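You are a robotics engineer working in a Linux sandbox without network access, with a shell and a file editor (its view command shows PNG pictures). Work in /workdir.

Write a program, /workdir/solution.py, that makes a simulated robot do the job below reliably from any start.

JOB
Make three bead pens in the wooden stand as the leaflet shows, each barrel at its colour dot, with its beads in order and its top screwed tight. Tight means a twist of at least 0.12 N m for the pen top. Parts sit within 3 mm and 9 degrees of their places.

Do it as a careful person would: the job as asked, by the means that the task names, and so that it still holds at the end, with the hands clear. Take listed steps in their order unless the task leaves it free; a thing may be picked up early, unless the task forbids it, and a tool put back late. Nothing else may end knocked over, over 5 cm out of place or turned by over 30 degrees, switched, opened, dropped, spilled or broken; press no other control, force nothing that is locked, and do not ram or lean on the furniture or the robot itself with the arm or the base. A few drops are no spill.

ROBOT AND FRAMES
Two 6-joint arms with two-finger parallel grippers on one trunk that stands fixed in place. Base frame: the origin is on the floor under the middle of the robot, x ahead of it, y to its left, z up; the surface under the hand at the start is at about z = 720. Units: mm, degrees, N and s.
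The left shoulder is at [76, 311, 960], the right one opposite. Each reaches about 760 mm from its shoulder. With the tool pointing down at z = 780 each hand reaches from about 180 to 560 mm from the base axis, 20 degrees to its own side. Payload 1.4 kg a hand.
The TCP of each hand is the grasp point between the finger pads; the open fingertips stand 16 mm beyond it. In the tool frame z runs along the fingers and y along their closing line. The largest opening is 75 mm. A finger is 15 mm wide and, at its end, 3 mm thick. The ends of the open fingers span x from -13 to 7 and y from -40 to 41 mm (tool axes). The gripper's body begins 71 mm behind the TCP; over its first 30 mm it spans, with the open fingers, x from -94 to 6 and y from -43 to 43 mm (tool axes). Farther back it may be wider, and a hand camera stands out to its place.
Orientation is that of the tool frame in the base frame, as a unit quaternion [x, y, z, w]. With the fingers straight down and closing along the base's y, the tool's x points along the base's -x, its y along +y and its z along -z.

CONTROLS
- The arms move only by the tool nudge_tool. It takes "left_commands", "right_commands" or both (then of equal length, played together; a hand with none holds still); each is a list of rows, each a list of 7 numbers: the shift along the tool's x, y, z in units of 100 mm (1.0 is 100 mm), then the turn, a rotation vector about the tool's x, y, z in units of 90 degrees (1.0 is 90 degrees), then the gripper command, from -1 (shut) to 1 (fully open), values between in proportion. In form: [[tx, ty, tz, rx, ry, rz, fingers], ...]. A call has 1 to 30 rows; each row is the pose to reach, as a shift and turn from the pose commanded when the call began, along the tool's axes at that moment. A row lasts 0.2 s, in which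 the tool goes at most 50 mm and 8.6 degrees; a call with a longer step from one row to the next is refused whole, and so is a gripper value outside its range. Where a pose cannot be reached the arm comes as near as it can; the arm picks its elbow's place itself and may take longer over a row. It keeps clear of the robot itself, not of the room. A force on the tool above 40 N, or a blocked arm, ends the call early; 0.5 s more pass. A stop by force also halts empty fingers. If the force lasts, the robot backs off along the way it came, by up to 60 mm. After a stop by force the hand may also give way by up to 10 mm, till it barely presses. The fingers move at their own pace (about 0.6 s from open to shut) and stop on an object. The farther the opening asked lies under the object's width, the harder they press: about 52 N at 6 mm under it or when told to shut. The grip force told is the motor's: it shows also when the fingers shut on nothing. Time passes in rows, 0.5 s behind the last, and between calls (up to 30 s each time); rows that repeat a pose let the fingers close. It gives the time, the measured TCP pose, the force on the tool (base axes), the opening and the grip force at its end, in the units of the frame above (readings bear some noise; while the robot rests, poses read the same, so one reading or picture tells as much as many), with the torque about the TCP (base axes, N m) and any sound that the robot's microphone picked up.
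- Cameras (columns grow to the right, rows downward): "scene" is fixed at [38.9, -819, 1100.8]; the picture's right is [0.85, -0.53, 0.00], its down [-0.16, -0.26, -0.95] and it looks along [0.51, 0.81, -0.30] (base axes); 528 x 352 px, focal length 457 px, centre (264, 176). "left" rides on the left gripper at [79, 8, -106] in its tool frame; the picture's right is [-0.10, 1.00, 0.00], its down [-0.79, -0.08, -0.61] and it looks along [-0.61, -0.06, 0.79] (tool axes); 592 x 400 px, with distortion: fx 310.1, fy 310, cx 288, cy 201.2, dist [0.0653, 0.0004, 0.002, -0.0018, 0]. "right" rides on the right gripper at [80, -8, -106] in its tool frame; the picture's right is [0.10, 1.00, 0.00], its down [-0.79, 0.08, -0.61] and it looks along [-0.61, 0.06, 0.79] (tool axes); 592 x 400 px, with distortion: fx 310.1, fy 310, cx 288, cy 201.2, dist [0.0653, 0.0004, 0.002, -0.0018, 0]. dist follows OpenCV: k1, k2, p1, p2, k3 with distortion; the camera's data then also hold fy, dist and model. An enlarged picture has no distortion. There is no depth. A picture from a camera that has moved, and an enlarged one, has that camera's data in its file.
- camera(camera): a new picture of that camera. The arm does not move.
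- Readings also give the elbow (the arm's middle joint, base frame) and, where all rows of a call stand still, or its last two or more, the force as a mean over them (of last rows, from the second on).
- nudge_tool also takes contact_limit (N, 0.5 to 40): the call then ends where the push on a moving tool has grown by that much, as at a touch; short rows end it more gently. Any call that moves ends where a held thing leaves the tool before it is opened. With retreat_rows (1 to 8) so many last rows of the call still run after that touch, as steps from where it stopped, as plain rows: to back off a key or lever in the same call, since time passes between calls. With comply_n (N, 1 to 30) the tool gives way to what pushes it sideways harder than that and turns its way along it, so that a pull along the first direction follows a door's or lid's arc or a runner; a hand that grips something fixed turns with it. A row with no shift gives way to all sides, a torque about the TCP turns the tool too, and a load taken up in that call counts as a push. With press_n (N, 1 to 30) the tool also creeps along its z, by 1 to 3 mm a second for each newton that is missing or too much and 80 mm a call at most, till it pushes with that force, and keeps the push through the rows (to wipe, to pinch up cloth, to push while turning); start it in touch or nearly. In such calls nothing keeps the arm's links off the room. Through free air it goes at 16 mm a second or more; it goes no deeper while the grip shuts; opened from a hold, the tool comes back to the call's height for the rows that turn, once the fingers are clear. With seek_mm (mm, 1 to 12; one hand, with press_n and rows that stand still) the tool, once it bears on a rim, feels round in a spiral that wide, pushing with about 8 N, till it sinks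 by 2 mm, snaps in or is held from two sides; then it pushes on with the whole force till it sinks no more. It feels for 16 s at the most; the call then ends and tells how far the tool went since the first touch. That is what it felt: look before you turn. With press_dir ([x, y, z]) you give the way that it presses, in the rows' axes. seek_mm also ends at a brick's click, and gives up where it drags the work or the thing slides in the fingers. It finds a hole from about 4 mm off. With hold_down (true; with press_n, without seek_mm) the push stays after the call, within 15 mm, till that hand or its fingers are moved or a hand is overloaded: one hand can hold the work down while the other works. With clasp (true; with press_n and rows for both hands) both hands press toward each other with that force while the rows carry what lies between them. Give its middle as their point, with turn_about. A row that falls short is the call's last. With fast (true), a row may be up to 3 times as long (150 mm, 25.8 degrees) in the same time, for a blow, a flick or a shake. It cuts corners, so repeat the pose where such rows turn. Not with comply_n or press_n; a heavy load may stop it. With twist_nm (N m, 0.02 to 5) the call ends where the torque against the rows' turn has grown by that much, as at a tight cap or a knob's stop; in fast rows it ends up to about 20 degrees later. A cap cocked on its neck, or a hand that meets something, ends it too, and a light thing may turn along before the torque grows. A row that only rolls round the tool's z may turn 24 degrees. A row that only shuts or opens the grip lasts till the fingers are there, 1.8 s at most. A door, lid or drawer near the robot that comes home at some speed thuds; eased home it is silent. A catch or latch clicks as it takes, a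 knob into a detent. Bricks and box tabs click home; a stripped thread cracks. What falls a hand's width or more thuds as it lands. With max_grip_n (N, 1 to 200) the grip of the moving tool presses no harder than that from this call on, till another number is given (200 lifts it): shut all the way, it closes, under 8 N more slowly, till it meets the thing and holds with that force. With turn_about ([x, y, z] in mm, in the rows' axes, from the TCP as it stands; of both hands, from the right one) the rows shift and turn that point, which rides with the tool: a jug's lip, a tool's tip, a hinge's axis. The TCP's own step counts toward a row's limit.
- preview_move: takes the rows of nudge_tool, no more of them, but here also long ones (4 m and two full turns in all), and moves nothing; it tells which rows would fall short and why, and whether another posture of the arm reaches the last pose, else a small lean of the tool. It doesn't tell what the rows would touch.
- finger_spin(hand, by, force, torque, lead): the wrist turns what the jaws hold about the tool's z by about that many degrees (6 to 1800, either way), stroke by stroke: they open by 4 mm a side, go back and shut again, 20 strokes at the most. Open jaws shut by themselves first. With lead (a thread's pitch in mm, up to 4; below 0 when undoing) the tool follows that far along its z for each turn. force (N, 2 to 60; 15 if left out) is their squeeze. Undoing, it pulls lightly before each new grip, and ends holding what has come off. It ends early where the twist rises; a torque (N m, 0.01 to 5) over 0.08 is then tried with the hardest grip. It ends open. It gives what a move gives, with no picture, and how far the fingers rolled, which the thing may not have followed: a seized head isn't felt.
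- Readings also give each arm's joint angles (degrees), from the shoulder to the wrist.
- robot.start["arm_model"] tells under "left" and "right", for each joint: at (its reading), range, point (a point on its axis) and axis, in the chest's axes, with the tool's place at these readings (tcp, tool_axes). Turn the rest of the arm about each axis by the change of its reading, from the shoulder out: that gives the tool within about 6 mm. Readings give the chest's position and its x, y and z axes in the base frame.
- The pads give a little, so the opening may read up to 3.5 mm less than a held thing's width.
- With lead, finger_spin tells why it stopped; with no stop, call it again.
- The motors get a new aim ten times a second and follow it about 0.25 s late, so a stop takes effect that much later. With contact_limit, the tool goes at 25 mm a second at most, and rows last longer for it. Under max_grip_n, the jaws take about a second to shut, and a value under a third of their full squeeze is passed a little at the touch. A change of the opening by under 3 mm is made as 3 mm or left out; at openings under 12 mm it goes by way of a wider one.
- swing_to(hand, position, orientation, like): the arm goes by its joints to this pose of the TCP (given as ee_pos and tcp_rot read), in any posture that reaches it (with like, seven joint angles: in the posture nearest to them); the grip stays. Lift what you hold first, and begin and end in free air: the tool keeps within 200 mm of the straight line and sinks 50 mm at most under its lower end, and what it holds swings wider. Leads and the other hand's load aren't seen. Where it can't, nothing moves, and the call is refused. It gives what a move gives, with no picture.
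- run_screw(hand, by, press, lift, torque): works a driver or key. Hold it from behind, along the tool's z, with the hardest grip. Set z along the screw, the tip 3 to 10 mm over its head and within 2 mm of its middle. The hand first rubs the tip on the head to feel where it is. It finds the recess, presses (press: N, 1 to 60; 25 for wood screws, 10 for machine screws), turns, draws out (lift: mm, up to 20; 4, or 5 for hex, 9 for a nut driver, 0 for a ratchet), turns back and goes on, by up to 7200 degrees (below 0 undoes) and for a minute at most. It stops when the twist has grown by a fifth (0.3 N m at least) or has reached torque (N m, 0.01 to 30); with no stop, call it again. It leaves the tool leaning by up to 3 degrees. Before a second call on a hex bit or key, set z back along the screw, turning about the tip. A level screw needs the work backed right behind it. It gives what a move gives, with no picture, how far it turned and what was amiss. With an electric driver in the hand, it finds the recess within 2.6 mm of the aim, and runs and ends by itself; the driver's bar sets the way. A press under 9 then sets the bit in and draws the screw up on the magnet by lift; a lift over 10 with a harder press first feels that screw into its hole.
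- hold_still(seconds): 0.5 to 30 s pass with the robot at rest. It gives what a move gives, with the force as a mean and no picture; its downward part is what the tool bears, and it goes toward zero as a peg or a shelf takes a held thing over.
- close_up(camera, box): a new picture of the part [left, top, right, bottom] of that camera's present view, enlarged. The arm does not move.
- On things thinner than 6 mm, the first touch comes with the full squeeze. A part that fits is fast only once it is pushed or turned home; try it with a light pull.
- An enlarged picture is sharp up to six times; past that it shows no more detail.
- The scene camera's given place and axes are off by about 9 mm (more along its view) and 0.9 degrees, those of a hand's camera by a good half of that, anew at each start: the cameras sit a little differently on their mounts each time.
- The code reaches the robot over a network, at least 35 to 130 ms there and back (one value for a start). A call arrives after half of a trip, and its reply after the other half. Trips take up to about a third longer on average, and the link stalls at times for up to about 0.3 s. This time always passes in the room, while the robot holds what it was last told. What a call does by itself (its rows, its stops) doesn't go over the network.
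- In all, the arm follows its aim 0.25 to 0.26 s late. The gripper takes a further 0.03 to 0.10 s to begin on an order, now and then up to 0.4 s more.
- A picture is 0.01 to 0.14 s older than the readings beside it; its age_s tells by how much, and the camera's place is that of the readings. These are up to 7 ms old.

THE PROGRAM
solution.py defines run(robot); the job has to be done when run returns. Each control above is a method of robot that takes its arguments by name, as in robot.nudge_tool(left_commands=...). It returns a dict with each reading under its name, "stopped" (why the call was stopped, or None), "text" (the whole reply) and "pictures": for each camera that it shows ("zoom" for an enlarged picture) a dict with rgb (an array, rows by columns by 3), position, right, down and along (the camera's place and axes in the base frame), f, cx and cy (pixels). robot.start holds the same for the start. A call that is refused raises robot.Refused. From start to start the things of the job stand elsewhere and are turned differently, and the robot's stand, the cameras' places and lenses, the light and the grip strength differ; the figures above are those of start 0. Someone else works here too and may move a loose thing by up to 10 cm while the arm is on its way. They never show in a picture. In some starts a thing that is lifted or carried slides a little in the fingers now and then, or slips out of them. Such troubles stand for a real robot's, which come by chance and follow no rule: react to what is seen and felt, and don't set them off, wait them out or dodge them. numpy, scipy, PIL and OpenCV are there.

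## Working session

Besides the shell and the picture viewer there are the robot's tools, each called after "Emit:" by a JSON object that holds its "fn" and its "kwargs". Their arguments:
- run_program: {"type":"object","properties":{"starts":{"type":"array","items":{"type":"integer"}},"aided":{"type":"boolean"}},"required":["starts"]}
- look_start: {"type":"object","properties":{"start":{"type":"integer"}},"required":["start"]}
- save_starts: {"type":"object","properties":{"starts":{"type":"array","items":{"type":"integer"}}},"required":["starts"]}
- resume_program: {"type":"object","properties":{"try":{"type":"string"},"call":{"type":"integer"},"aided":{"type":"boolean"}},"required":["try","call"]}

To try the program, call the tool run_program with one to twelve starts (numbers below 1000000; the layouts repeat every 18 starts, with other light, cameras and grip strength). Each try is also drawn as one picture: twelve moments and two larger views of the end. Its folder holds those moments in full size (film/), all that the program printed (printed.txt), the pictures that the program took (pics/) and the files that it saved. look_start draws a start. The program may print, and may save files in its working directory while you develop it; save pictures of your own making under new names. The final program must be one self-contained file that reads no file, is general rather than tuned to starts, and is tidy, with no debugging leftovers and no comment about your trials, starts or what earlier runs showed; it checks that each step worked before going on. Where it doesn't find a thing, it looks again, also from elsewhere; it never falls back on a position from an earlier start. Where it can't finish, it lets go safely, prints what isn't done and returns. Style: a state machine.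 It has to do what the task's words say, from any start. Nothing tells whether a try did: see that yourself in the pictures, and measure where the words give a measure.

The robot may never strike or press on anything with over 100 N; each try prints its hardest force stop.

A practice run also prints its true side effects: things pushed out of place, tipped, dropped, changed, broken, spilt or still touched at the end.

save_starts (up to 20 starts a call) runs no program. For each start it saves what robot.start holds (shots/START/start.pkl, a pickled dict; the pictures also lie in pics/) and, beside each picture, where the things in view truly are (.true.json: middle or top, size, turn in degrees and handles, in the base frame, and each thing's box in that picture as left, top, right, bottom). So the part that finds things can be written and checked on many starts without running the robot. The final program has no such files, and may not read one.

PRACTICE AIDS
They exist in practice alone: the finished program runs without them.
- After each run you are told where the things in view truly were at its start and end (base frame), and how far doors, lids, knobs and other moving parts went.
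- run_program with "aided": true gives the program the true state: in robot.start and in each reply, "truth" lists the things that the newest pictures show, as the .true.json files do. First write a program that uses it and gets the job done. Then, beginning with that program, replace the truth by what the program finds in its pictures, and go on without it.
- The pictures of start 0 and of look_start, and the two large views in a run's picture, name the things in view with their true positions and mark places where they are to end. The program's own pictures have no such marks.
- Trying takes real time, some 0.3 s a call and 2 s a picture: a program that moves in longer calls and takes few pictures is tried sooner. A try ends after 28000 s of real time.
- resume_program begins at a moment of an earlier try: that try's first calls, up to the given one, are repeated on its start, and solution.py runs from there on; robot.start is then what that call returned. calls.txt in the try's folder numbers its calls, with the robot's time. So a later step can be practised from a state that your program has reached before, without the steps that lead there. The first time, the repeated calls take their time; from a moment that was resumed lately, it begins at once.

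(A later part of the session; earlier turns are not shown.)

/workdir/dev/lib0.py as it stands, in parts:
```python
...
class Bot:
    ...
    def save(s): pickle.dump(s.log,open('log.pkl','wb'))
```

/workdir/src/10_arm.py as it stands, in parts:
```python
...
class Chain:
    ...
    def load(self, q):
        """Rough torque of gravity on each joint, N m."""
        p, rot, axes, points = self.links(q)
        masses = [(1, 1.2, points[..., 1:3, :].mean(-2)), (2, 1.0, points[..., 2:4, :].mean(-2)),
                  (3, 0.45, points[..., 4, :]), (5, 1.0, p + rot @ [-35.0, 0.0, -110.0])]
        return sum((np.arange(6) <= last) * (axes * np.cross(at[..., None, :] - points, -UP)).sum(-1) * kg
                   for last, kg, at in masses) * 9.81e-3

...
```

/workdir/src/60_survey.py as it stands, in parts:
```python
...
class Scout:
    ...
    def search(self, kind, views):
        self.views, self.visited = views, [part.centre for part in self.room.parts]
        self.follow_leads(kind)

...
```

Emit:
{"fn": "run_program", "kwargs": {"starts": [36,38,39,42,45,52,41,44,47,49,51,53], "aided": true}}

```text
start 36: the program ran to its end; ended at 1066 s after 707 calls; force stops 0; side effects: bp bead purple2 on the floor; bp bead purple3 is still touched; picture: runs/035_start36/film.png
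truly, at the start (base frame, mm): pen barrel middle [595.0, -370.0, 796.0], turned -90.0 degrees; round bead middle [465.0, 195.0, 733.0], turned -90.0 degrees; faceted bead middle [428.0, -328.0, 733.0], turned 148.0 degrees; flat bead middle [405.0, 250.0, 730.0], turned -90.0 degrees; round bead middle [540.0, 159.0, 733.0], turned -65.0 degrees; pen barrel middle [595.0, -270.0, 796.0], turned -90.0 degrees; round bead middle [375.0, -276.0, 733.0], turned -123.0 degrees; flat bead middle [427.0, 107.0, 730.0], turned 33.0 degrees; round bead middle [575.0, 245.0, 733.0], turned -4.0 degrees; faceted bead middle [488.0, 84.0, 733.0], turned -115.0 degrees; pen barrel middle [595.0, -320.0, 796.0], turned -90.0 degrees; faceted bead middle [434.0, 198.0, 733.0], turned -176.0 degrees; round bead middle [525.0, 195.0, 733.0], turned -90.0 degrees; round bead middle [442.0, -445.0, 733.0], turned -83.0 degrees; flat bead middle [473.0, 233.0, 730.0], turned 78.0 degrees; pen top middle [435.0, 0.0, 733.0], turned 177.0 degrees
truly, at the end (base frame, mm): pen barrel middle [514.0, 19.0, 802.0], turned -66.0 degrees; round bead middle [514.0, 19.0, 823.0], turned -123.0 degrees; flat bead middle [514.0, 19.0, 848.0], turned -123.0 degrees; round bead middle [514.0, 19.0, 859.0], turned -78.0 degrees; pen barrel middle [515.0, -51.0, 802.0], turned -43.0 degrees; faceted bead middle [514.0, -50.0, 859.0], turned -136.0 degrees; pen barrel middle [516.0, -120.0, 802.0], turned -63.0 degrees; faceted bead middle [517.0, -120.0, 823.0], turned -175.0 degrees; round bead middle [517.0, -120.0, 837.0], turned -122.0 degrees; flat bead middle [255.0, -409.0, 949.0], turned 2.0 degrees; pen top middle [342.0, -148.0, 727.0], turned 89.0 degrees; yellow t-shirt middle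 [540.0, 540.0, 752.0], its own corners (two of the hem, then the upper outer ends) [[544.0, 461.0, 721.0], [541.0, 533.0, 721.0], [644.0, 579.0, 721.0], [465.0, 479.0, 721.0]], the middle of its top edge [565.0, 634.0, 722.0], 21% lying open
Trouble: the left fingers are not to be seen
Trouble: the rod of the purple pen is not to be seen
Trouble: the rod of the purple pen is not to be seen
Trouble: the right arm did not get through
Trouble: the right arm did not get through
Trouble: the right arm did not get through
Trouble: the right arm did not get through
Trouble: the right arm did not get through
Not done: the pink pen.
Not done: the teal pen.
Not done: the purple pen.

start 38: the program ran to its end; ended at 1618 s after 1027 calls; force stops 0; side effects: none; picture: runs/035_start38/film.png
truly, at the start (base frame, mm): pen barrel middle [495.0, -370.0, 796.0], turned -90.0 degrees; round bead middle [365.0, 195.0, 733.0], turned -90.0 degrees; faceted bead middle [240.0, -282.0, 728.0], turned -1.0 degrees; flat bead middle [307.0, 313.0, 730.0], turned 136.0 degrees; round bead middle [479.0, 130.0, 733.0], turned 74.0 degrees; pen barrel middle [495.0, -270.0, 796.0], turned -90.0 degrees; round bead middle [289.0, -215.0, 733.0], turned -54.0 degrees; flat bead middle [314.0, 98.0, 730.0], turned -4.0 degrees; round bead middle [465.0, 306.0, 733.0], turned 20.0 degrees; faceted bead middle [365.0, 140.0, 733.0], turned -90.0 degrees; pen barrel middle [495.0, -320.0, 796.0], turned -90.0 degrees; faceted bead middle [305.0, 195.0, 733.0], turned -90.0 degrees; round bead middle [403.0, 173.0, 733.0], turned -68.0 degrees; flat bead middle [342.0, 272.0, 730.0], turned -172.0 degrees; pen top middle [248.0, 78.0, 726.0], turned -85.0 degrees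; pen top middle [301.0, -23.0, 733.0], turned 83.0 degrees
truly, at the end (base frame, mm): pen barrel middle [414.0, 21.0, 802.0], turned -66.0 degrees; round bead middle [417.0, -53.0, 845.0], turned -130.0 degrees; faceted bead middle [413.0, 22.0, 837.0], turned 39.0 degrees; flat bead middle [413.0, 23.0, 848.0], turned 82.0 degrees; round bead middle [412.0, 23.0, 859.0], turned 47.0 degrees; pen barrel middle [416.0, -52.0, 802.0], turned -29.0 degrees; round bead middle [417.0, -53.0, 823.0], turned -40.0 degrees; flat bead middle [417.0, -53.0, 834.0], turned -16.0 degrees; round bead middle [413.0, 22.0, 823.0], turned -32.0 degrees; faceted bead middle [417.0, -54.0, 859.0], turned -146.0 degrees; pen barrel middle [413.0, -121.0, 802.0], turned -57.0 degrees; faceted bead middle [413.0, -122.0, 823.0], turned -111.0 degrees; round bead middle [412.0, -123.0, 837.0], turned -70.0 degrees; round bead middle [412.0, -123.0, 851.0], turned -57.0 degrees; flat bead middle [412.0, -123.0, 862.0], turned 157.0 degrees; pen top middle [412.0, -123.0, 874.0], turned -164.0 degrees
Trouble: the top part did not come between the fingers
Trouble: the left fingers are not to be seen
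Trouble: the left fingers are not to be seen
Trouble: the left fingers are not to be seen
Trouble: the left fingers are not to be seen
Trouble: the left fingers are not to be seen
Trouble: the left fingers are not to be seen
Trouble: the left fingers are not to be seen
ABORT too many troubles

start 39: the program ran to its end; ended at 1613 s after 1164 calls; force stops 0; side effects: none; picture: runs/035_start39/film.png
truly, at the start (base frame, mm): pen barrel middle [445.0, -370.0, 796.0], turned -90.0 degrees; round bead middle [317.0, 183.0, 733.0], turned -102.0 degrees; faceted bead middle [239.0, -265.0, 733.0], turned 99.0 degrees; round bead middle [427.0, 129.0, 733.0], turned 169.0 degrees; pen barrel middle [445.0, -270.0, 796.0], turned -90.0 degrees; flat bead middle [255.0, 140.0, 730.0], turned -90.0 degrees; round bead middle [416.0, 282.0, 733.0], turned 57.0 degrees; faceted bead middle [345.0, 99.0, 733.0], turned -44.0 degrees; pen barrel middle [445.0, -320.0, 796.0], turned -90.0 degrees; round bead middle [410.0, 217.0, 733.0], turned -24.0 degrees; flat bead middle [315.0, 250.0, 730.0], turned -90.0 degrees; pen top middle [275.0, 39.0, 733.0], turned 169.0 degrees; pen top middle [293.0, -171.0, 733.0], turned 78.0 degrees; pen stand middle [365.0, -50.0, 746.0], turned -90.0 degrees; project board middle [345.0, -50.0, 738.0], turned -90.0 degrees; yellow t-shirt middle [390.0, 540.0, 752.0], its own corners (two of the hem, then the upper outer ends) [[394.0, 461.0, 721.0], [391.0, 533.0, 721.0], [494.0, 579.0, 721.0], [315.0, 479.0, 721.0]], the middle of its top edge [415.0, 634.0, 722.0], 21% lying open
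truly, at the end (base frame, mm): pen barrel middle [363.0, 22.0, 802.0], turned -76.0 degrees; round bead middle [317.0, 183.0, 733.0], turned -102.0 degrees; round bead middle [426.0, 129.0, 733.0], turned 169.0 degrees; pen barrel middle [363.0, -51.0, 802.0], turned -15.0 degrees; round bead middle [363.0, 23.0, 823.0], turned 4.0 degrees; faceted bead middle [344.0, 99.0, 733.0], turned -44.0 degrees; pen barrel middle [365.0, -119.0, 802.0], turned -57.0 degrees; round bead middle [366.0, -119.0, 837.0], turned -76.0 degrees; round bead middle [196.0, -408.0, 727.0], turned 106.0 degrees; flat bead middle [315.0, 250.0, 730.0], turned -90.0 degrees; pen top middle [274.0, 39.0, 733.0], turned 169.0 degrees; yellow t-shirt middle [390.0, 540.0, 752.0], its own corners (two of the hem, then the upper outer ends) [[394.0, 461.0, 721.0], [391.0, 533.0, 721.0], [494.0, 579.0, 721.0], [315.0, 479.0, 721.0]], the middle of its top edge [415.0, 634.0, 722.0], 21% lying open; leaflet middle [287.0, -503.0, 533.0], turned -90.0 degrees; project board middle [344.0, -50.0, 738.0], turned -90.0 degrees; pen stand middle [364.0, -50.0, 746.0], turned -90.0 degrees
Trouble: no blue part is to be found
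Trouble: no blue part is to be found
Trouble: no blue part is to be found
Trouble: no blue part is to be found
Trouble: no blue part is to be found
Trouble: no blue part is to be found
Trouble: no blue part is to be found
Trouble: the green part did not come between the fingers
ABORT too many troubles

start 42: the program ran to its end; ended at 1512 s after 907 calls; force stops 0; side effects: none; picture: runs/035_start42/film.png
truly, at the start (base frame, mm): pen barrel middle [495.0, -270.0, 796.0], turned -90.0 degrees; round bead middle [383.0, 286.0, 733.0], turned 46.0 degrees; faceted bead middle [267.0, -226.0, 733.0], turned -25.0 degrees; flat bead middle [323.0, 376.0, 730.0], turned -17.0 degrees; round bead middle [473.0, 266.0, 733.0], turned 143.0 degrees; pen barrel middle [495.0, -170.0, 796.0], turned -90.0 degrees; round bead middle [271.0, -93.0, 733.0], turned -89.0 degrees; flat bead middle [298.0, 197.0, 730.0], turned 26.0 degrees; round bead middle [439.0, 423.0, 733.0], turned 9.0 degrees; faceted bead middle [365.0, 198.0, 733.0], turned 22.0 degrees; pen barrel middle [495.0, -220.0, 796.0], turned -90.0 degrees; faceted bead middle [293.0, 312.0, 733.0], turned -6.0 degrees; round bead middle [418.0, 331.0, 733.0], turned -4.0 degrees; flat bead middle [366.0, 369.0, 730.0], turned -76.0 degrees; pen top middle [325.0, 120.0, 733.0], turned 163.0 degrees; pen top middle [321.0, 92.0, 733.0], turned 27.0 degrees
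truly, at the end (base frame, mm): pen barrel middle [414.0, 121.0, 802.0], turned -68.0 degrees; round bead middle [414.0, 122.0, 823.0], turned 10.0 degrees; faceted bead middle [413.0, 122.0, 837.0], turned -9.0 degrees; flat bead middle [414.0, 49.0, 834.0], turned -106.0 degrees; round bead middle [413.0, 123.0, 859.0], turned 110.0 degrees; pen barrel middle [414.0, 49.0, 802.0], turned -96.0 degrees; round bead middle [414.0, 49.0, 823.0], turned -110.0 degrees; flat bead middle [413.0, 122.0, 848.0], turned 11.0 degrees; round bead middle [414.0, 49.0, 845.0], turned -84.0 degrees; faceted bead middle [414.0, 49.0, 859.0], turned -45.0 degrees; pen barrel middle [415.0, -21.0, 802.0], turned -63.0 degrees; faceted bead middle [415.0, -21.0, 823.0], turned -22.0 degrees; round bead middle [415.0, -21.0, 837.0], turned -77.0 degrees; round bead middle [238.0, -286.0, 727.0], turned -64.0 degrees; flat bead middle [366.0, 369.0, 730.0], turned -76.0 degrees; pen top middle [325.0, 120.0, 733.0], turned 163.0 degrees
Trouble: the green part did not come between the fingers
Trouble: the green part did not come between the fingers
Trouble: the green part did not come between the fingers
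Trouble: the green part did not come between the fingers
Trouble: the green part did not come between the fingers
Trouble: the green part did not come between the fingers
Trouble: the green part did not come between the fingers
Not done: the pink pen.
Not done: the purple pen.

start 45: the program ran to its end; ended at 1405 s after 880 calls; force stops 0; side effects: none; picture: runs/035_start45/film.png
truly, at the start (base frame, mm): pen barrel middle [595.0, -220.0, 796.0], turned -90.0 degrees; round bead middle [481.0, 344.0, 733.0], turned 167.0 degrees; faceted bead middle [426.0, -168.0, 733.0], turned 86.0 degrees; flat bead middle [411.0, 491.0, 730.0], turned -27.0 degrees; round bead middle [498.0, 242.0, 733.0], turned 30.0 degrees; pen barrel middle [595.0, -120.0, 796.0], turned -90.0 degrees; round bead middle [356.0, -65.0, 733.0], turned -65.0 degrees; flat bead middle [395.0, 304.0, 730.0], turned 134.0 degrees; round bead middle [498.0, 387.0, 733.0], turned -31.0 degrees; faceted bead middle [454.0, 302.0, 733.0], turned 103.0 degrees; pen barrel middle [595.0, -170.0, 796.0], turned -90.0 degrees; faceted bead middle [436.0, 351.0, 733.0], turned -176.0 degrees; round bead middle [564.0, 362.0, 733.0], turned -157.0 degrees; round bead middle [438.0, -265.0, 733.0], turned 70.0 degrees; flat bead middle [480.0, 424.0, 730.0], turned -81.0 degrees; pen top middle [346.0, 147.0, 726.0], turned -80.0 degrees
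truly, at the end (base frame, mm): pen barrel middle [513.0, 171.0, 802.0], turned -71.0 degrees; round bead middle [512.0, 101.0, 845.0], turned 129.0 degrees; faceted bead middle [512.0, 171.0, 837.0], turned 127.0 degrees; flat bead middle [513.0, 102.0, 834.0], turned -97.0 degrees; round bead middle [511.0, 171.0, 859.0], turned 9.0 degrees; pen barrel middle [513.0, 101.0, 802.0], turned -85.0 degrees; round bead middle [513.0, 101.0, 823.0], turned -52.0 degrees; flat bead middle [512.0, 171.0, 848.0], turned 128.0 degrees; round bead middle [512.0, 171.0, 823.0], turned -63.0 degrees; faceted bead middle [512.0, 102.0, 859.0], turned 114.0 degrees; pen barrel middle [515.0, 32.0, 802.0], turned -66.0 degrees; faceted bead middle [515.0, 33.0, 823.0], turned 159.0 degrees; round bead middle [515.0, 33.0, 837.0], turned 158.0 degrees; round bead middle [515.0, 34.0, 851.0], turned 113.0 degrees; flat bead middle [444.0, 20.0, 730.0], turned -164.0 degrees; pen top middle [346.0, 147.0, 726.0], turned -80.0 degrees
Trouble: the left fingers are not to be seen
Trouble: the left fingers are not to be seen
Trouble: the left fingers are not to be seen
Trouble: the left fingers are not to be seen
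Trouble: the fingers did not close on the top part
Trouble: the teal barrel is not to be seen
Trouble: the teal barrel is not to be seen
ABORT too many troubles

start 52: the program ran to its end; ended at 2300 s after 1560 calls; force stops 0; side effects: none; picture: runs/035_start52/film.png
truly, at the start (base frame, mm): pen barrel middle [595.0, -420.0, 796.0], turned -90.0 degrees; round bead middle [465.0, 145.0, 733.0], turned -90.0 degrees; faceted bead middle [370.0, -363.0, 733.0], turned -42.0 degrees; flat bead middle [407.0, 255.0, 730.0], turned -121.0 degrees; round bead middle [485.0, 41.0, 733.0], turned -119.0 degrees; pen barrel middle [595.0, -320.0, 796.0], turned -90.0 degrees; round bead middle [445.0, -324.0, 733.0], turned -160.0 degrees; flat bead middle [392.0, 34.0, 730.0], turned -157.0 degrees; round bead middle [577.0, 176.0, 733.0], turned 75.0 degrees; faceted bead middle [465.0, 90.0, 733.0], turned -90.0 degrees; pen barrel middle [595.0, -370.0, 796.0], turned -90.0 degrees; faceted bead middle [424.0, 157.0, 733.0], turned -62.0 degrees; round bead middle [509.0, 110.0, 733.0], turned 155.0 degrees; round bead middle [444.0, -497.0, 733.0], turned -155.0 degrees; flat bead middle [465.0, 200.0, 730.0], turned -90.0 degrees; pen top middle [345.0, -73.0, 726.0], turned 106.0 degrees
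truly, at the end (base frame, mm): pen barrel middle [513.0, -31.0, 802.0], turned -78.0 degrees; round bead middle [511.0, -32.0, 823.0], turned -101.0 degrees; flat bead middle [510.0, -32.0, 848.0], turned -142.0 degrees; round bead middle [510.0, -32.0, 859.0], turned -135.0 degrees; pen barrel middle [514.0, -100.0, 802.0], turned -44.0 degrees; round bead middle [513.0, -100.0, 823.0], turned -123.0 degrees; flat bead middle [512.0, -100.0, 834.0], turned -168.0 degrees; round bead middle [512.0, -100.0, 845.0], turned 31.0 degrees; faceted bead middle [512.0, -100.0, 859.0], turned -166.0 degrees; pen barrel middle [517.0, -169.0, 802.0], turned -67.0 degrees; faceted bead middle [519.0, -169.0, 823.0], turned -66.0 degrees; round bead middle [519.0, -169.0, 837.0], turned 139.0 degrees; round bead middle [520.0, -168.0, 851.0], turned -100.0 degrees; flat bead middle [520.0, -168.0, 862.0], turned -116.0 degrees; pen top middle [520.0, -168.0, 874.0], turned -119.0 degrees; pen top middle [509.0, -33.0, 874.0], turned -125.0 degrees
Trouble: the top of the teal pen is not to be seen
Trouble: the fingers did not close on the top of the teal pen
Trouble: the fingers did not close on the top of the teal pen
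Trouble: the fingers did not close on the top of the teal pen
Trouble: the fingers did not close on the top of the teal pen
Trouble: the top of the teal pen does not get tight
Trouble: the top of the teal pen is not to be seen
Not done: the pink pen.
Not done: the teal pen.
Not done: the purple pen.

start 41: the program ran to its end; ended at 1819 s after 1173 calls; force stops 0; side effects: bp teal is still touched; picture: runs/035_start41/film.png
truly, at the start (base frame, mm): pen barrel middle [495.0, -320.0, 796.0], turned -90.0 degrees; round bead middle [395.0, 225.0, 733.0], turned -137.0 degrees; faceted bead middle [300.0, -260.0, 733.0], turned -90.0 degrees; flat bead middle [309.0, 336.0, 730.0], turned -150.0 degrees; round bead middle [476.0, 155.0, 733.0], turned 60.0 degrees; pen barrel middle [495.0, -220.0, 796.0], turned -90.0 degrees; round bead middle [340.0, -229.0, 733.0], turned -105.0 degrees; flat bead middle [321.0, 197.0, 730.0], turned 115.0 degrees; round bead middle [455.0, 331.0, 733.0], turned 25.0 degrees; faceted bead middle [379.0, 163.0, 733.0], turned 18.0 degrees; pen barrel middle [495.0, -270.0, 796.0], turned -90.0 degrees; faceted bead middle [331.0, 266.0, 733.0], turned -50.0 degrees; round bead middle [455.0, 237.0, 733.0], turned -38.0 degrees; round bead middle [284.0, -296.0, 733.0], turned 145.0 degrees; flat bead middle [355.0, 319.0, 730.0], turned -136.0 degrees; pen top middle [247.0, 125.0, 727.0], turned -19.0 degrees
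truly, at the end (base frame, mm): pen barrel middle [415.0, 71.0, 802.0], turned -75.0 degrees; round bead middle [414.0, 72.0, 823.0], turned -168.0 degrees; flat bead middle [414.0, 74.0, 848.0], turned 160.0 degrees; round bead middle [414.0, 74.0, 859.0], turned 32.0 degrees; pen barrel middle [413.0, -1.0, 802.0], turned -33.0 degrees; round bead middle [412.0, -1.0, 823.0], turned -103.0 degrees; flat bead middle [412.0, -2.0, 834.0], turned 78.0 degrees; round bead middle [411.0, -2.0, 845.0], turned -18.0 degrees; faceted bead middle [411.0, -2.0, 859.0], turned 28.0 degrees; pen barrel middle [417.0, -70.0, 802.0], turned -61.0 degrees; faceted bead middle [418.0, -69.0, 823.0], turned -83.0 degrees; round bead middle [419.0, -69.0, 837.0], turned -80.0 degrees; round bead middle [419.0, -69.0, 851.0], turned 157.0 degrees; flat bead middle [420.0, -69.0, 862.0], turned 176.0 degrees; pen top middle [420.0, -69.0, 874.0], turned -42.0 degrees; pen top middle [320.0, -28.0, 732.0], turned 121.0 degrees
Trouble: the white part is not where it was
Trouble: the fingers did not close on the teal barrel
Trouble: the fingers did not close on the teal barrel
Trouble: the top of the teal pen is not to be seen
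Trouble: the top of the teal pen is not to be seen
Trouble: the fingers did not close on the top of the teal pen
Trouble: the fingers did not close on the top of the teal pen
Trouble: the fingers did not close on the top of the teal pen
ABORT too many troubles

start 44: the program ran to its end; ended at 1314 s after 777 calls; force stops 0; side effects: none; picture: runs/035_start44/film.png
truly, at the start (base frame, mm): pen barrel middle [495.0, -220.0, 796.0], turned -90.0 degrees; round bead middle [347.0, 334.0, 733.0], turned 28.0 degrees; faceted bead middle [308.0, -121.0, 733.0], turned 8.0 degrees; flat bead middle [322.0, 379.0, 730.0], turned -71.0 degrees; round bead middle [412.0, 230.0, 733.0], turned -56.0 degrees; pen barrel middle [495.0, -120.0, 796.0], turned -90.0 degrees; round bead middle [268.0, -42.0, 733.0], turned 8.0 degrees; flat bead middle [320.0, 258.0, 730.0], turned 152.0 degrees; round bead middle [419.0, 460.0, 733.0], turned 91.0 degrees; faceted bead middle [364.0, 257.0, 733.0], turned -17.0 degrees; pen barrel middle [495.0, -170.0, 796.0], turned -90.0 degrees; faceted bead middle [305.0, 345.0, 733.0], turned -90.0 degrees; round bead middle [453.0, 323.0, 733.0], turned 158.0 degrees; round bead middle [285.0, -210.0, 733.0], turned -30.0 degrees; flat bead middle [388.0, 372.0, 730.0], turned 76.0 degrees; pen top middle [296.0, 191.0, 733.0], turned 48.0 degrees
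truly, at the end (base frame, mm): pen barrel middle [414.0, 172.0, 802.0], turned -71.0 degrees; round bead middle [416.0, 99.0, 845.0], turned -27.0 degrees; faceted bead middle [412.0, 173.0, 837.0], turned 59.0 degrees; flat bead middle [412.0, 173.0, 848.0], turned -121.0 degrees; round bead middle [412.0, 173.0, 859.0], turned -13.0 degrees; pen barrel middle [416.0, 100.0, 802.0], turned -77.0 degrees; round bead middle [416.0, 99.0, 823.0], turned 27.0 degrees; flat bead middle [416.0, 99.0, 834.0], turned 109.0 degrees; round bead middle [413.0, 172.0, 823.0], turned 29.0 degrees; faceted bead middle [416.0, 99.0, 859.0], turned -74.0 degrees; pen barrel middle [414.0, 32.0, 802.0], turned -63.0 degrees; faceted bead middle [414.0, 32.0, 823.0], turned -137.0 degrees; round bead middle [413.0, 32.0, 837.0], turned 103.0 degrees; round bead middle [413.0, 33.0, 851.0], turned -12.0 degrees; flat bead middle [412.0, 33.0, 862.0], turned 17.0 degrees; pen top middle [412.0, 33.0, 874.0], turned 37.0 degrees
Not done: the pink pen.
Not done: the purple pen.

start 47: the program ran to its end; ended at 1465 s after 888 calls; force stops 0; side effects: none; picture: runs/035_start47/film.png
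truly, at the start (base frame, mm): pen barrel middle [445.0, -270.0, 796.0], turned -90.0 degrees; round bead middle [315.0, 295.0, 733.0], turned -90.0 degrees; faceted bead middle [197.0, -189.0, 728.0], turned 0.0 degrees; flat bead middle [266.0, 373.0, 730.0], turned -164.0 degrees; round bead middle [403.0, 202.0, 733.0], turned -23.0 degrees; pen barrel middle [445.0, -170.0, 796.0], turned -90.0 degrees; round bead middle [237.0, -127.0, 733.0], turned 160.0 degrees; flat bead middle [277.0, 187.0, 730.0], turned -111.0 degrees; round bead middle [420.0, 403.0, 733.0], turned -167.0 degrees; faceted bead middle [320.0, 216.0, 733.0], turned 96.0 degrees; pen barrel middle [445.0, -220.0, 796.0], turned -90.0 degrees; faceted bead middle [255.0, 295.0, 733.0], turned -90.0 degrees; round bead middle [408.0, 286.0, 733.0], turned -91.0 degrees; flat bead middle [315.0, 427.0, 730.0], turned 165.0 degrees; pen top middle [289.0, 127.0, 733.0], turned -52.0 degrees; pen top middle [227.0, 108.0, 733.0], turned -103.0 degrees
truly, at the end (base frame, mm): pen barrel middle [363.0, 121.0, 802.0], turned -74.0 degrees; round bead middle [362.0, 47.0, 845.0], turned -138.0 degrees; faceted bead middle [363.0, 122.0, 837.0], turned 170.0 degrees; flat bead middle [362.0, 122.0, 848.0], turned 117.0 degrees; round bead middle [362.0, 122.0, 859.0], turned -49.0 degrees; pen barrel middle [363.0, 48.0, 802.0], turned -69.0 degrees; round bead middle [363.0, 48.0, 823.0], turned -158.0 degrees; flat bead middle [363.0, 47.0, 834.0], turned -102.0 degrees; round bead middle [363.0, 121.0, 823.0], turned 135.0 degrees; faceted bead middle [362.0, 46.0, 859.0], turned 91.0 degrees; pen barrel middle [363.0, -21.0, 802.0], turned -56.0 degrees; faceted bead middle [362.0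, -22.0, 823.0], turned -98.0 degrees; round bead middle [362.0, -22.0, 837.0], turned -144.0 degrees; round bead middle [361.0, -22.0, 851.0], turned -44.0 degrees; flat bead middle [361.0, -23.0, 862.0], turned 83.0 degrees; pen top middle [362.0, 46.0, 874.0], turned -54.0 degrees
Trouble: the right fingers are not to be seen
Trouble: no clear way for the right arm
Trouble: the right fingers are not to be seen
Trouble: no clear way for the right arm
Trouble: the right fingers are not to be seen
Trouble: no clear way for the right arm
Trouble: the right fingers are not to be seen
Trouble: no clear way for the right arm
ABORT too many troubles

start 49: the program ran to its end; ended at 1502 s after 969 calls; force stops 0; side effects: none; picture: runs/035_start49/film.png
truly, at the start (base frame, mm): pen barrel middle [445.0, -220.0, 796.0], turned -90.0 degrees; round bead middle [315.0, 345.0, 733.0], turned -90.0 degrees; faceted bead middle [293.0, -167.0, 733.0], turned -134.0 degrees; flat bead middle [262.0, 497.0, 730.0], turned -53.0 degrees; round bead middle [402.0, 292.0, 733.0], turned -3.0 degrees; pen barrel middle [445.0, -120.0, 796.0], turned -90.0 degrees; round bead middle [237.0, -54.0, 733.0], turned 17.0 degrees; flat bead middle [264.0, 280.0, 730.0], turned 17.0 degrees; round bead middle [406.0, 483.0, 733.0], turned -78.0 degrees; faceted bead middle [315.0, 290.0, 733.0], turned -90.0 degrees; pen barrel middle [445.0, -170.0, 796.0], turned -90.0 degrees; faceted bead middle [267.0, 326.0, 733.0], turned -66.0 degrees; round bead middle [375.0, 345.0, 733.0], turned -90.0 degrees; flat bead middle [344.0, 449.0, 730.0], turned -99.0 degrees; pen top middle [198.0, 186.0, 727.0], turned -89.0 degrees; pen top middle [292.0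, 149.0, 733.0], turned -115.0 degrees
truly, at the end (base frame, mm): pen barrel middle [363.0, 171.0, 802.0], turned -73.0 degrees; round bead middle [363.0, 97.0, 845.0], turned -143.0 degrees; faceted bead middle [361.0, 171.0, 837.0], turned -123.0 degrees; flat bead middle [364.0, 97.0, 834.0], turned -122.0 degrees; round bead middle [361.0, 171.0, 859.0], turned -36.0 degrees; pen barrel middle [364.0, 98.0, 802.0], turned -65.0 degrees; round bead middle [364.0, 97.0, 823.0], turned 47.0 degrees; flat bead middle [361.0, 172.0, 848.0], turned 0.0 degrees; round bead middle [362.0, 171.0, 823.0], turned -152.0 degrees; faceted bead middle [363.0, 96.0, 859.0], turned -131.0 degrees; pen barrel middle [364.0, 32.0, 802.0], turned -57.0 degrees; faceted bead middle [363.0, 33.0, 823.0], turned -137.0 degrees; round bead middle [363.0, 34.0, 837.0], turned -150.0 degrees; round bead middle [363.0, 34.0, 851.0], turned 157.0 degrees; flat bead middle [363.0, 35.0, 862.0], turned -178.0 degrees; pen top middle [199.0, 184.0, 727.0], turned -68.0 degrees
Trouble: the top part did not come between the fingers
Trouble: the top part did not come between the fingers
Trouble: the right arm did not get through
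Trouble: the right arm did not get through
Trouble: the right arm did not get through
Trouble: the top part did not come between the fingers
Trouble: the top part did not come between the fingers
Trouble: the right fingers are not to be seen
ABORT too many troubles

start 51: the program ran to its end; ended at 319 s after 227 calls; force stops 0; side effects: bp bead teal2 is still touched; picture: runs/035_start51/film.png
truly, at the start (base frame, mm): pen barrel middle [645.0, -270.0, 796.0], turned -90.0 degrees; round bead middle [492.0, 311.0, 733.0], turned -36.0 degrees; faceted bead middle [452.0, -251.0, 733.0], turned -105.0 degrees; flat bead middle [456.0, 385.0, 730.0], turned -131.0 degrees; round bead middle [619.0, 206.0, 733.0], turned 37.0 degrees; pen barrel middle [645.0, -170.0, 796.0], turned -90.0 degrees; round bead middle [416.0, -194.0, 733.0], turned -42.0 degrees; flat bead middle [455.0, 240.0, 730.0], turned -90.0 degrees; round bead middle [623.0, 339.0, 733.0], turned 72.0 degrees; faceted bead middle [491.0, 266.0, 733.0], turned -67.0 degrees; pen barrel middle [645.0, -220.0, 796.0], turned -90.0 degrees; faceted bead middle [455.0, 295.0, 733.0], turned -90.0 degrees; round bead middle [565.0, 324.0, 733.0], turned 37.0 degrees; flat bead middle [521.0, 369.0, 730.0], turned -139.0 degrees; pen top middle [421.0, 86.0, 733.0], turned 73.0 degrees; pen top middle [469.0, 55.0, 733.0], turned -33.0 degrees
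truly, at the end (base frame, mm): pen barrel middle [562.0, 121.0, 802.0], turned -79.0 degrees; round bead middle [492.0, 311.0, 733.0], turned -36.0 degrees; faceted bead middle [452.0, -251.0, 733.0], turned -105.0 degrees; flat bead middle [456.0, 385.0, 730.0], turned -131.0 degrees; round bead middle [619.0, 206.0, 733.0], turned 37.0 degrees; pen barrel middle [645.0, -168.0, 796.0], turned -90.0 degrees; round bead middle [416.0, -194.0, 733.0], turned -42.0 degrees; flat bead middle [455.0, 240.0, 730.0], turned -90.0 degrees; round bead middle [567.0, 119.0, 884.0], turned 39.0 degrees; faceted bead middle [491.0, 266.0, 733.0], turned -67.0 degrees; pen barrel middle [564.0, -21.0, 802.0], turned -70.0 degrees; faceted bead middle [455.0, 295.0, 733.0], turned -90.0 degrees; round bead middle [565.0, 324.0, 733.0], turned 37.0 degrees; flat bead middle [521.0, 369.0, 730.0], turned -139.0 degrees; pen top middle [421.0, 86.0, 733.0], turned 73.0 degrees; pen top middle [469.0, 55.0, 733.0], turned -33.0 degrees
Trouble: the teal barrel is not where it was
Trouble: the teal barrel cannot be taken
Trouble: the teal barrel cannot be taken
Trouble: the teal barrel cannot be taken
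Trouble: the teal barrel cannot be taken
Trouble: the teal barrel cannot be taken
Trouble: the teal barrel cannot be taken
Trouble: the white part does not go on the pink pen
ABORT too many troubles

start 53: the program ran to its end; ended at 1176 s after 751 calls; force stops 0; side effects: none; picture: runs/035_start53/film.png
truly, at the start (base frame, mm): pen barrel middle [545.0, -270.0, 796.0], turned -90.0 degrees; round bead middle [432.0, 318.0, 733.0], turned -4.0 degrees; faceted bead middle [397.0, -234.0, 733.0], turned -26.0 degrees; flat bead middle [350.0, 399.0, 730.0], turned 3.0 degrees; round bead middle [515.0, 217.0, 733.0], turned 36.0 degrees; pen barrel middle [545.0, -170.0, 796.0], turned -90.0 degrees; round bead middle [311.0, -174.0, 733.0], turned -72.0 degrees; flat bead middle [389.0, 197.0, 730.0], turned -59.0 degrees; round bead middle [467.0, 383.0, 733.0], turned 92.0 degrees; faceted bead middle [434.0, 225.0, 733.0], turned -81.0 degrees; pen barrel middle [545.0, -220.0, 796.0], turned -90.0 degrees; faceted bead middle [355.0, 295.0, 733.0], turned -90.0 degrees; round bead middle [518.0, 280.0, 733.0], turned 5.0 degrees; round bead middle [309.0, -266.0, 733.0], turned 143.0 degrees; flat bead middle [415.0, 350.0, 730.0], turned -90.0 degrees; pen top middle [294.0, 81.0, 727.0], turned 100.0 degrees
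truly, at the end (base frame, mm): pen barrel middle [463.0, 121.0, 802.0], turned -68.0 degrees; round bead middle [463.0, 122.0, 823.0], turned -40.0 degrees; faceted bead middle [462.0, 122.0, 837.0], turned -4.0 degrees; flat bead middle [468.0, 49.0, 834.0], turned -61.0 degrees; round bead middle [461.0, 122.0, 859.0], turned 13.0 degrees; pen barrel middle [467.0, 49.0, 802.0], turned -79.0 degrees; round bead middle [467.0, 49.0, 823.0], turned -41.0 degrees; flat bead middle [462.0, 121.0, 848.0], turned -76.0 degrees; round bead middle [468.0, 48.0, 845.0], turned 39.0 degrees; faceted bead middle [469.0, 48.0, 859.0], turned -132.0 degrees; pen barrel middle [466.0, -18.0, 802.0], turned -62.0 degrees; faceted bead middle [467.0, -17.0, 823.0], turned -142.0 degrees; round bead middle [468.0, -17.0, 837.0], turned -39.0 degrees; round bead middle [468.0, -16.0, 851.0], turned 159.0 degrees; flat bead middle [469.0, -16.0, 862.0], turned -147.0 degrees; pen top middle [469.0, -16.0, 874.0], turned 85.0 degrees
Trouble: the right fingers are not to be seen
Trouble: no clear way for the left arm
Trouble: no clear way for the left arm
Trouble: no clear way for the left arm
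Trouble: no clear way for the left arm
Trouble: no clear way for the left arm
Trouble: no clear way for the left arm
Trouble: no clear way for the left arm
ABORT too many troubles
```

```bash
cd /workdir && du -sh runs/035_start36 && for n in 36 38 45 47 49 53; do echo "== $n"; grep -B4 -m2 "fingers are not" runs/035_start$n/dbg.txt | cut -c1-200; done
```

```text
73M	runs/035_start36
== 36
 556 low black 0.57 [-0.5  0.1] -1.33
 556   miss [-1.1  0.8  0. ]
 557 grip 15.80 20.20
 559 STATE place purple black 852.70
 564 TROUBLE the left fingers are not to be seen
== 38
 956 STATE locate teal None 1396.40
 956 STATE screw teal None 1396.40
 956 merit 1.32
 956 stance left -0.00 5.00 40.00 -40.00
 961 TROUBLE the left fingers are not to be seen
--
 967 STATE locate teal None 1431.60
 967 STATE screw teal None 1431.60
 967 merit 1.32
 967 stance left -0.00 5.00 40.00 -40.00
 972 TROUBLE the left fingers are not to be seen
== 45
 636 low black 0.62 [-0.4  1. ] -2.42
 636   miss [1.1 0.4 0. ]
 637 grip 16.80 20.90
 639 STATE place purple black 1002.20
 644 TROUBLE the left fingers are not to be seen
--
 668 low black 0.62 [ 0.4 -0.9] -0.98
 668   miss [-2.5 -0.6  0. ]
 669 grip 16.00 20.20
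 671 STATE place purple black 1062.10
 676 TROUBLE the left fingers are not to be seen
== 47
 851 STATE locate teal None 1369.00
 851 STATE screw teal None 1369.00
 851 merit 0.44
 851 stance right 10.00 0.00 60.00 -30.00
 856 TROUBLE the right fingers are not to be seen
--
 861 STATE locate teal None 1398.70
 861 STATE screw teal None 1398.70
 861 merit 0.44
 861 stance right 0.00 0.00 50.00 -40.00
 865 TROUBLE the right fingers are not to be seen
== 49
 964 STATE locate teal None 1486.10
 964 STATE screw teal None 1486.10
 964 merit 0.91
 964 stance right 0.00 0.00 50.00 -40.00
 969 TROUBLE the right fingers are not to be seen
== 53
 738 STATE locate teal None 1135.00
 738 STATE screw teal None 1135.00
 738 merit 2.75
 738 stance right -20.00 10.00 20.00 -60.00
 743 TROUBLE the right fingers are not to be seen
```

```bash
cd /workdir && ls -la --time-style=full-iso runs/035_start*/dbg.txt | awk '{print $7,$9}' | tr '\n' ' '; cat > dev/pp.py <<'E'
import sys,pickle,glob,os,re
from PIL import Image,ImageDraw
# usage: pp.py cols scale run:regex ...
cols,sc=int(sys.argv[1]),float(sys.argv[2]); it=[]
for a in sys.argv[3:]:
    run,pat=a.split(':',1); r,n=run.split('_'); run='%s_start%s'%(r,n)
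    L=pickle.load(open('/workdir/runs/%s/log.pkl'%run,'rb'))
    files=sorted(glob.glob('/workdir/runs/%s/pics/*_zoom.png'%run),key=lambda f:int(os.path.basename(f).split('_')[0]))[-len(L['views']):]
    it+=[(f,v,n) for f,v in zip(files,L['views'][-len(files):]) if re.search(pat,'%d %s'%(v['call'],v['tag']))]
w,h=int(592*sc),int(400*sc); W=Image.new('RGB',(w*min(cols,len(it)),h*((len(it)+cols-1)//cols))); d=ImageDraw.Draw(W)
for k,(f,v,n) in enumerate(it):
    W.paste(Image.open(f).convert('RGB').rotate(180).resize((w,h),Image.LANCZOS),(k%cols*w,k//cols*h)); d.text((k%cols*w+2,k//cols*h+2),'%s: %d %s %s'%(n,v['call'],v['side'][0],v['tag']),fill=(255,0,0))
W.save('/tmp/m.png'); print(len(it))
E
ls runs/035_start38/pics | wc -l; python3 dev/pp.py 4 0.6 '035_36:^564 ' '035_45:^(644|676) ' '035_38:^(961|972) ' '035_47:^(856|865) ' '035_49:^969 ' '035_53:^743 ' '035_44:hold_barrel' '035_41:^9[0-9][0-9] hold_barrel'
```

```text
02:26:10.897055228 runs/035_start36/dbg.txt 02:46:21.093282985 runs/035_start38/dbg.txt 02:35:53.294645634 runs/035_start39/dbg.txt 03:10:10.814412587 runs/035_start41/dbg.txt 02:49:16.854461318 runs/035_start42/dbg.txt 02:45:28.442452970 runs/035_start44/dbg.txt 02:34:30.188595358 runs/035_start45/dbg.txt 02:41:22.646906603 runs/035_start47/dbg.txt 02:38:24.727620118 runs/035_start49/dbg.txt 02:04:59.925457624 runs/035_start51/dbg.txt 03:57:24.218610708 runs/035_start52/dbg.txt 02:28:34.699534767 runs/035_start53/dbg.txt 590
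17
```

View /tmp/m.png

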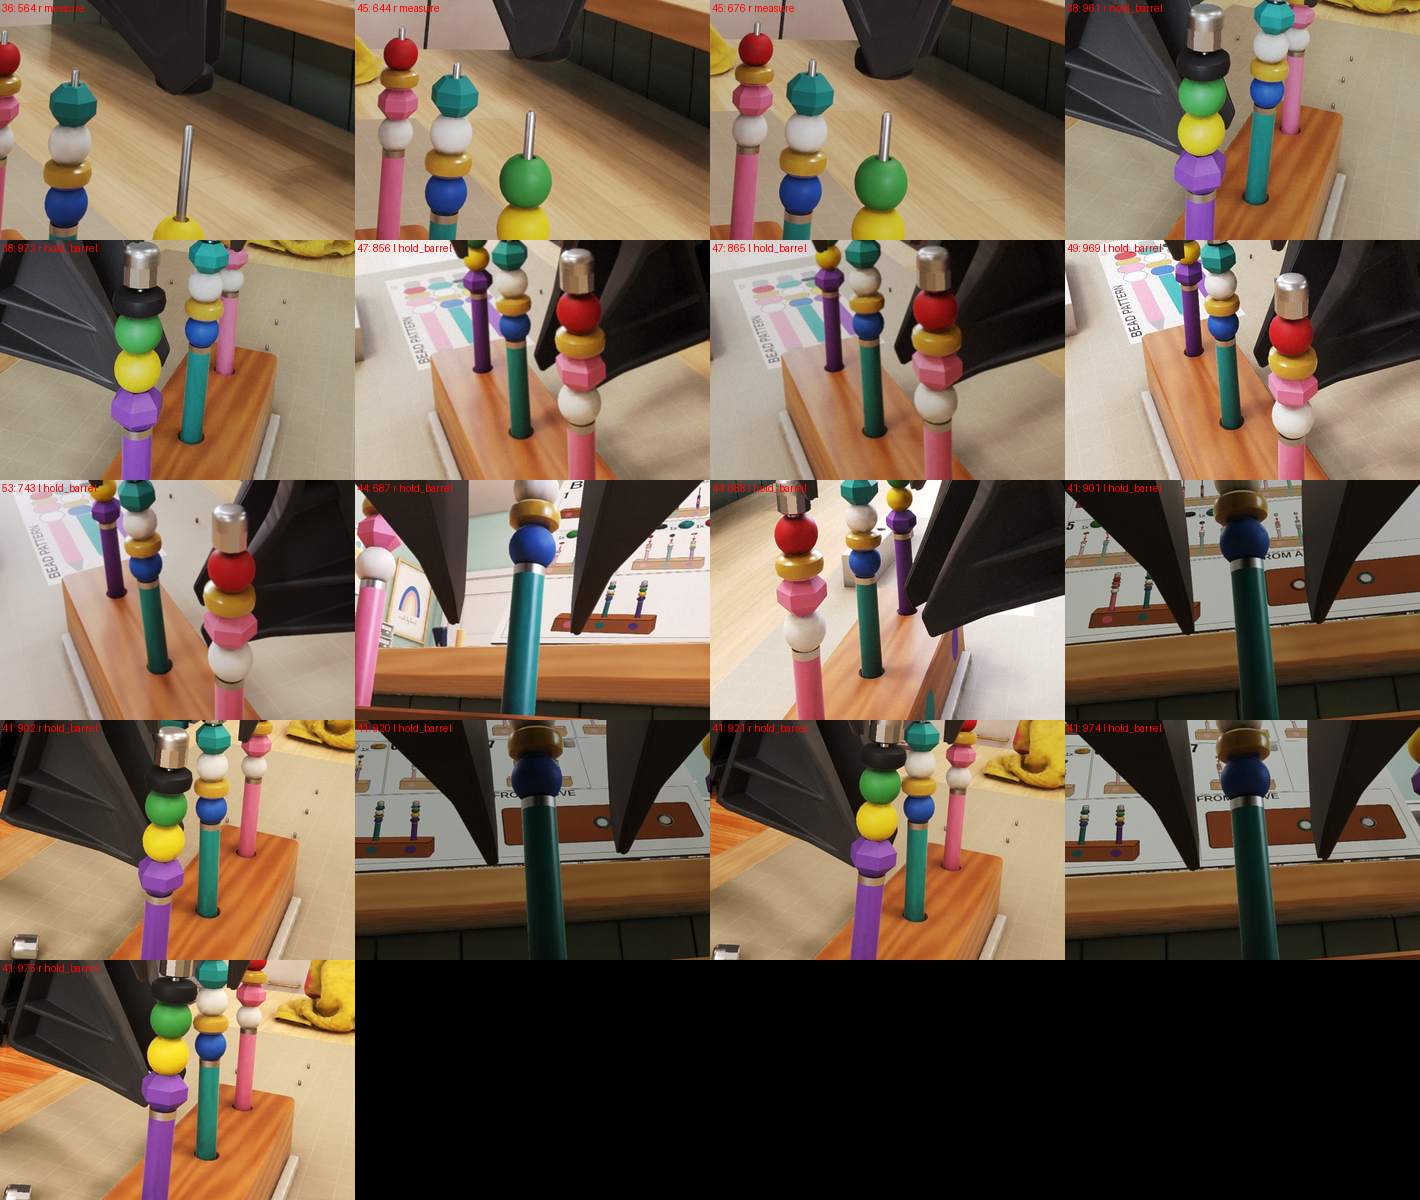

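```bash
cd /workdir && grep -n "" runs/035_start36/dbg.txt | sed -n '/STATE fetch purple green/,$p' | cut -d: -f2- | cut -c1-210 | awk 'NR<=42 || /TROUBLE|STATE (rec|move|fin)/' | head -90
```

```text
 440 STATE fetch purple green 680.50
 440 grip green True right [ 433.6 -442.4  733. ] -20.87 20 20 0.05
 443 confirm green 0.78 [-1.2  0.3  0. ]
 449 low green 0.79 [0.  1.4] -2.64
 449   miss [1.1 1.1 0. ]
 450 grip 14.10 20.20
 452 STATE place purple green 703.00
 457   measure own 0.74 [-0.5  0.1 -1.2] arc 0.13 [ 2.2 -0.5] agree 0.83 hold [0.4 0.1 0.2] tip [ 3.4  2.1 -2. ] rel [-0.4 -2.6 15.2]
 465   hover True was 4.1
 467   measure own 0.77 [-1.5  0.2 -2.4] arc 0.08 [ 2.5 -2. ] agree 1.40 hold [ 0.   0.  -0.1] tip [ 2.6  2.1 -2. ] rel [0.4 0.5 3.7]
 471  sunk False [-2.6 -1.1  2.2]
 473   measure own 0.73 [-1.3  0.1 -1.4] arc 0.07 [ 2.5 -2.2] agree 1.46 hold [-0.1  0.  -0.1] tip [ 4.   2.6 -2. ] rel [-0.6 -0.  -4.6]
 475 STATE check purple green 735.60
 476 check green 0.30 [-5.7 -5. ] gap 0.56 rod 0.78
 476 STATE choose purple green 735.60
 476 STATE locate pink red 735.60
 476 STATE fetch pink red 735.60
 476 grip red True left [533.4 159.3 733.2] -26.55 30 30 0.29
 479 confirm red 0.79 [ 1.3 -2.   0. ]
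 489 low red 0.80 [0.6 1.1] -0.88
 489   miss [ 0.5 -1.6  0. ]
 490 grip 14.70 19.20
 492 STATE place pink red 760.20
 497   measure own 0.80 [-1.1 -0.3 -2.9] arc 0.37 [ 0.  -0.4] agree 0.13 hold [ 0.1 -0.2  0.3] tip [-0.3 -1.7 -2.4] rel [ 0.1  2.3 11.7]
 499   hover True was 3.4
 501   measure own 0.78 [-0.6 -0.6 -3. ] arc 0.36 [-0.2 -0.3] agree 0.18 hold [ 0.1 -0.   0.1] tip [-0.7 -2.1 -2.8] rel [ 1.6 -0.5  5.5]
 503   hover True was 0.8
 505   measure own 0.79 [-1.1 -0.5 -3.6] arc 0.37 [-0.2 -0. ] agree 0.05 hold [-0.   0.  -0.2] tip [-0.7 -2.1 -3.3] rel [ 0.6 -0.6  5.4]
 508  sunk True [-0.5 -0.2  2.6]
 510   bead below 0.68 [-0.9 -0.7]
 510   bead below 0.61 [ 0.8 -1.2]
 510   measure own 0.78 [-1.3 -0.6 -3.5] arc 0.33 [-0.2 -0.2] agree 0.12 hold [-0.1  0.1  0. ] tip [-1.7 -1.8 -3.3] rel [-0.2  0.1 -7.2]
 512 STATE check pink red 784.50
 513 check red 0.78 [-0.2 -5.2] gap 0.07 rod None
 513 STATE choose pink red 784.50
 513 STATE locate teal teal 784.50
 513 STATE fetch teal teal 784.50
 513 grip teal True left [482.   83.  733.2] 323.00 40 40 1.58
 516 confirm teal 0.63 [-1.1 -2.6  0. ]
 522 low teal 0.70 [ 0.2 -0.1] -0.87
 522   miss [-0.6 -1.1  0. ]
 523 grip 16.50 21.00
 564 TROUBLE the left fingers are not to be seen
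 564 STATE recover purple black 865.00
 565 STATE move purple black 867.30
 636 TROUBLE the rod of the purple pen is not to be seen
 636 STATE recover purple black 958.80
 637 STATE move purple black 961.20
 676 TROUBLE the rod of the purple pen is not to be seen
 676 STATE recover purple black 1020.20
 677 STATE move purple black 1022.50
 680 TROUBLE the right arm did not get through
 680 STATE recover purple black 1028.70
 682 STATE move purple black 1030.60
 686 TROUBLE the right arm did not get through
 686 STATE recover purple black 1035.70
 688 STATE move purple black 1037.30
 692 TROUBLE the right arm did not get through
 692 STATE recover purple black 1042.40
 694 STATE move purple black 1044.00
 698 TROUBLE the right arm did not get through
 698 STATE recover purple black 1049.10
 700 STATE move purple black 1050.90
 704 TROUBLE the right arm did not get through
 704 STATE finish purple black 1056.10
```

```bash
cd /workdir && cat runs/035_start*/dbg.txt | grep " check " | grep -v STATE | awk '{print $3,$4,$(NF-2),$NF}' | sort | awk '{a[$1]=a[$1]" "$2"/"$3} END{for(k in a) print k":"a[k]}' | cut -c1-420; cat dev/calls.py
```

```text
gold: 0.61/0.18 0.63/0.20 0.64/0.19 0.65/0.19 0.65/0.22 0.65/0.25 0.66/0.02 0.66/0.20 0.66/0.26 0.67/0.03 0.67/0.08 0.68/0.05 0.68/0.06 0.68/0.14 0.68/0.18 0.68/0.19 0.68/0.19 0.69/0.13 0.69/0.17 0.70/0.28 0.72/0.21
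purple: 0.68/0.05 0.69/0.06 0.72/0.05 0.72/0.08 0.73/0.10 0.76/0.04 0.76/0.06 0.77/0.14 0.79/0.11 0.80/0.15 0.80/0.20
red: 0.35/0.19 0.77/0.15 0.78/0.05 0.78/0.07 0.79/0.04 0.79/0.09 0.80/0.03 0.80/0.10 0.81/0.15 0.83/0.17
yellow: 0.68/0.25 0.74/0.23 0.79/0.21 0.80/0.10 0.81/0.08 0.81/0.09 0.81/0.12 0.82/0.07 0.82/0.09 0.83/0.06 0.84/0.25
white: 0.49/0.02 0.62/0.02 0.66/0.01 0.66/0.06 0.69/0.02 0.70/0.04 0.70/0.06 0.71/0.04 0.71/0.06 0.71/0.09 0.71/0.16 0.73/0.03 0.75/0.04 0.75/0.05 0.75/0.05 0.76/0.03 0.76/0.09 0.77/0.08 0.79/0.09 0.79/0.10 0.81/0.07
pink: 0.24/0.30 0.65/0.03 0.65/0.17 0.67/0.16 0.71/0.24 0.72/0.05 0.73/0.06 0.73/0.11 0.74/0.18 0.74/0.18 0.76/0.05 0.78/0.04
top: 0.22/0.14 0.31/0.35 0.39/0.07 0.46/0.12 0.50/0.29 0.58/0.23 0.60/0.14 0.62/0.04 0.63/0.04 0.63/0.13 0.63/0.34 0.66/0.17 0.66/0.21 0.67/0.11 0.67/0.19 0.68/0.04 0.68/0.12 0.68/0.24 0.68/0.24 0.71/0.04 0.71/0.05 0.72/0.04 0.73/0.03 0.73/0.12 0.73/0.12
black: 0.55/0.19 0.61/0.13 0.62/0.05 0.63/0.03 0.71/0.08 0.72/0.02 0.72/0.03
teal: 0.77/0.23 0.79/0.23 0.80/0.10 0.82/0.15 0.82/0.19 0.82/0.22 0.83/0.11 0.84/0.10 0.84/0.11 0.84/0.18
green: 0.26/0.59 0.30/0.56 0.73/0.31 0.78/0.17 0.79/0.16 0.80/0.07 0.81/0.16 0.83/0.04 0.83/0.06 0.85/0.07
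blue: 0.79/0.05 0.79/0.13 0.81/0.15 0.82/0.04 0.82/0.10 0.83/0.06 0.83/0.12 0.83/0.21 0.84/0.14 0.84/0.16
import sys,pickle,numpy as np
np.set_printoptions(precision=1,suppress=True,linewidth=200)
L=pickle.load(open('/workdir/runs/%s/log.pkl'%sys.argv[1],'rb'))
a,b=int(sys.argv[2]),int(sys.argv[3])
for c in L['calls']:
    if a<=c['n']<=b:
        print(c['n'],c.get('t'),c['name'][:5],c['rows'],c['stack'].replace('play<','')[:34],*([c['side'][0],c['p'],c['yt'],'aim',c['aimp']-c['p'],'F',c['force'],'w',c['w']] if 'p' in c else []),c.get('stopped') or '',[n[:110] for n in c.get("notes",[]) if "allow a turn" not in n] or '')
```

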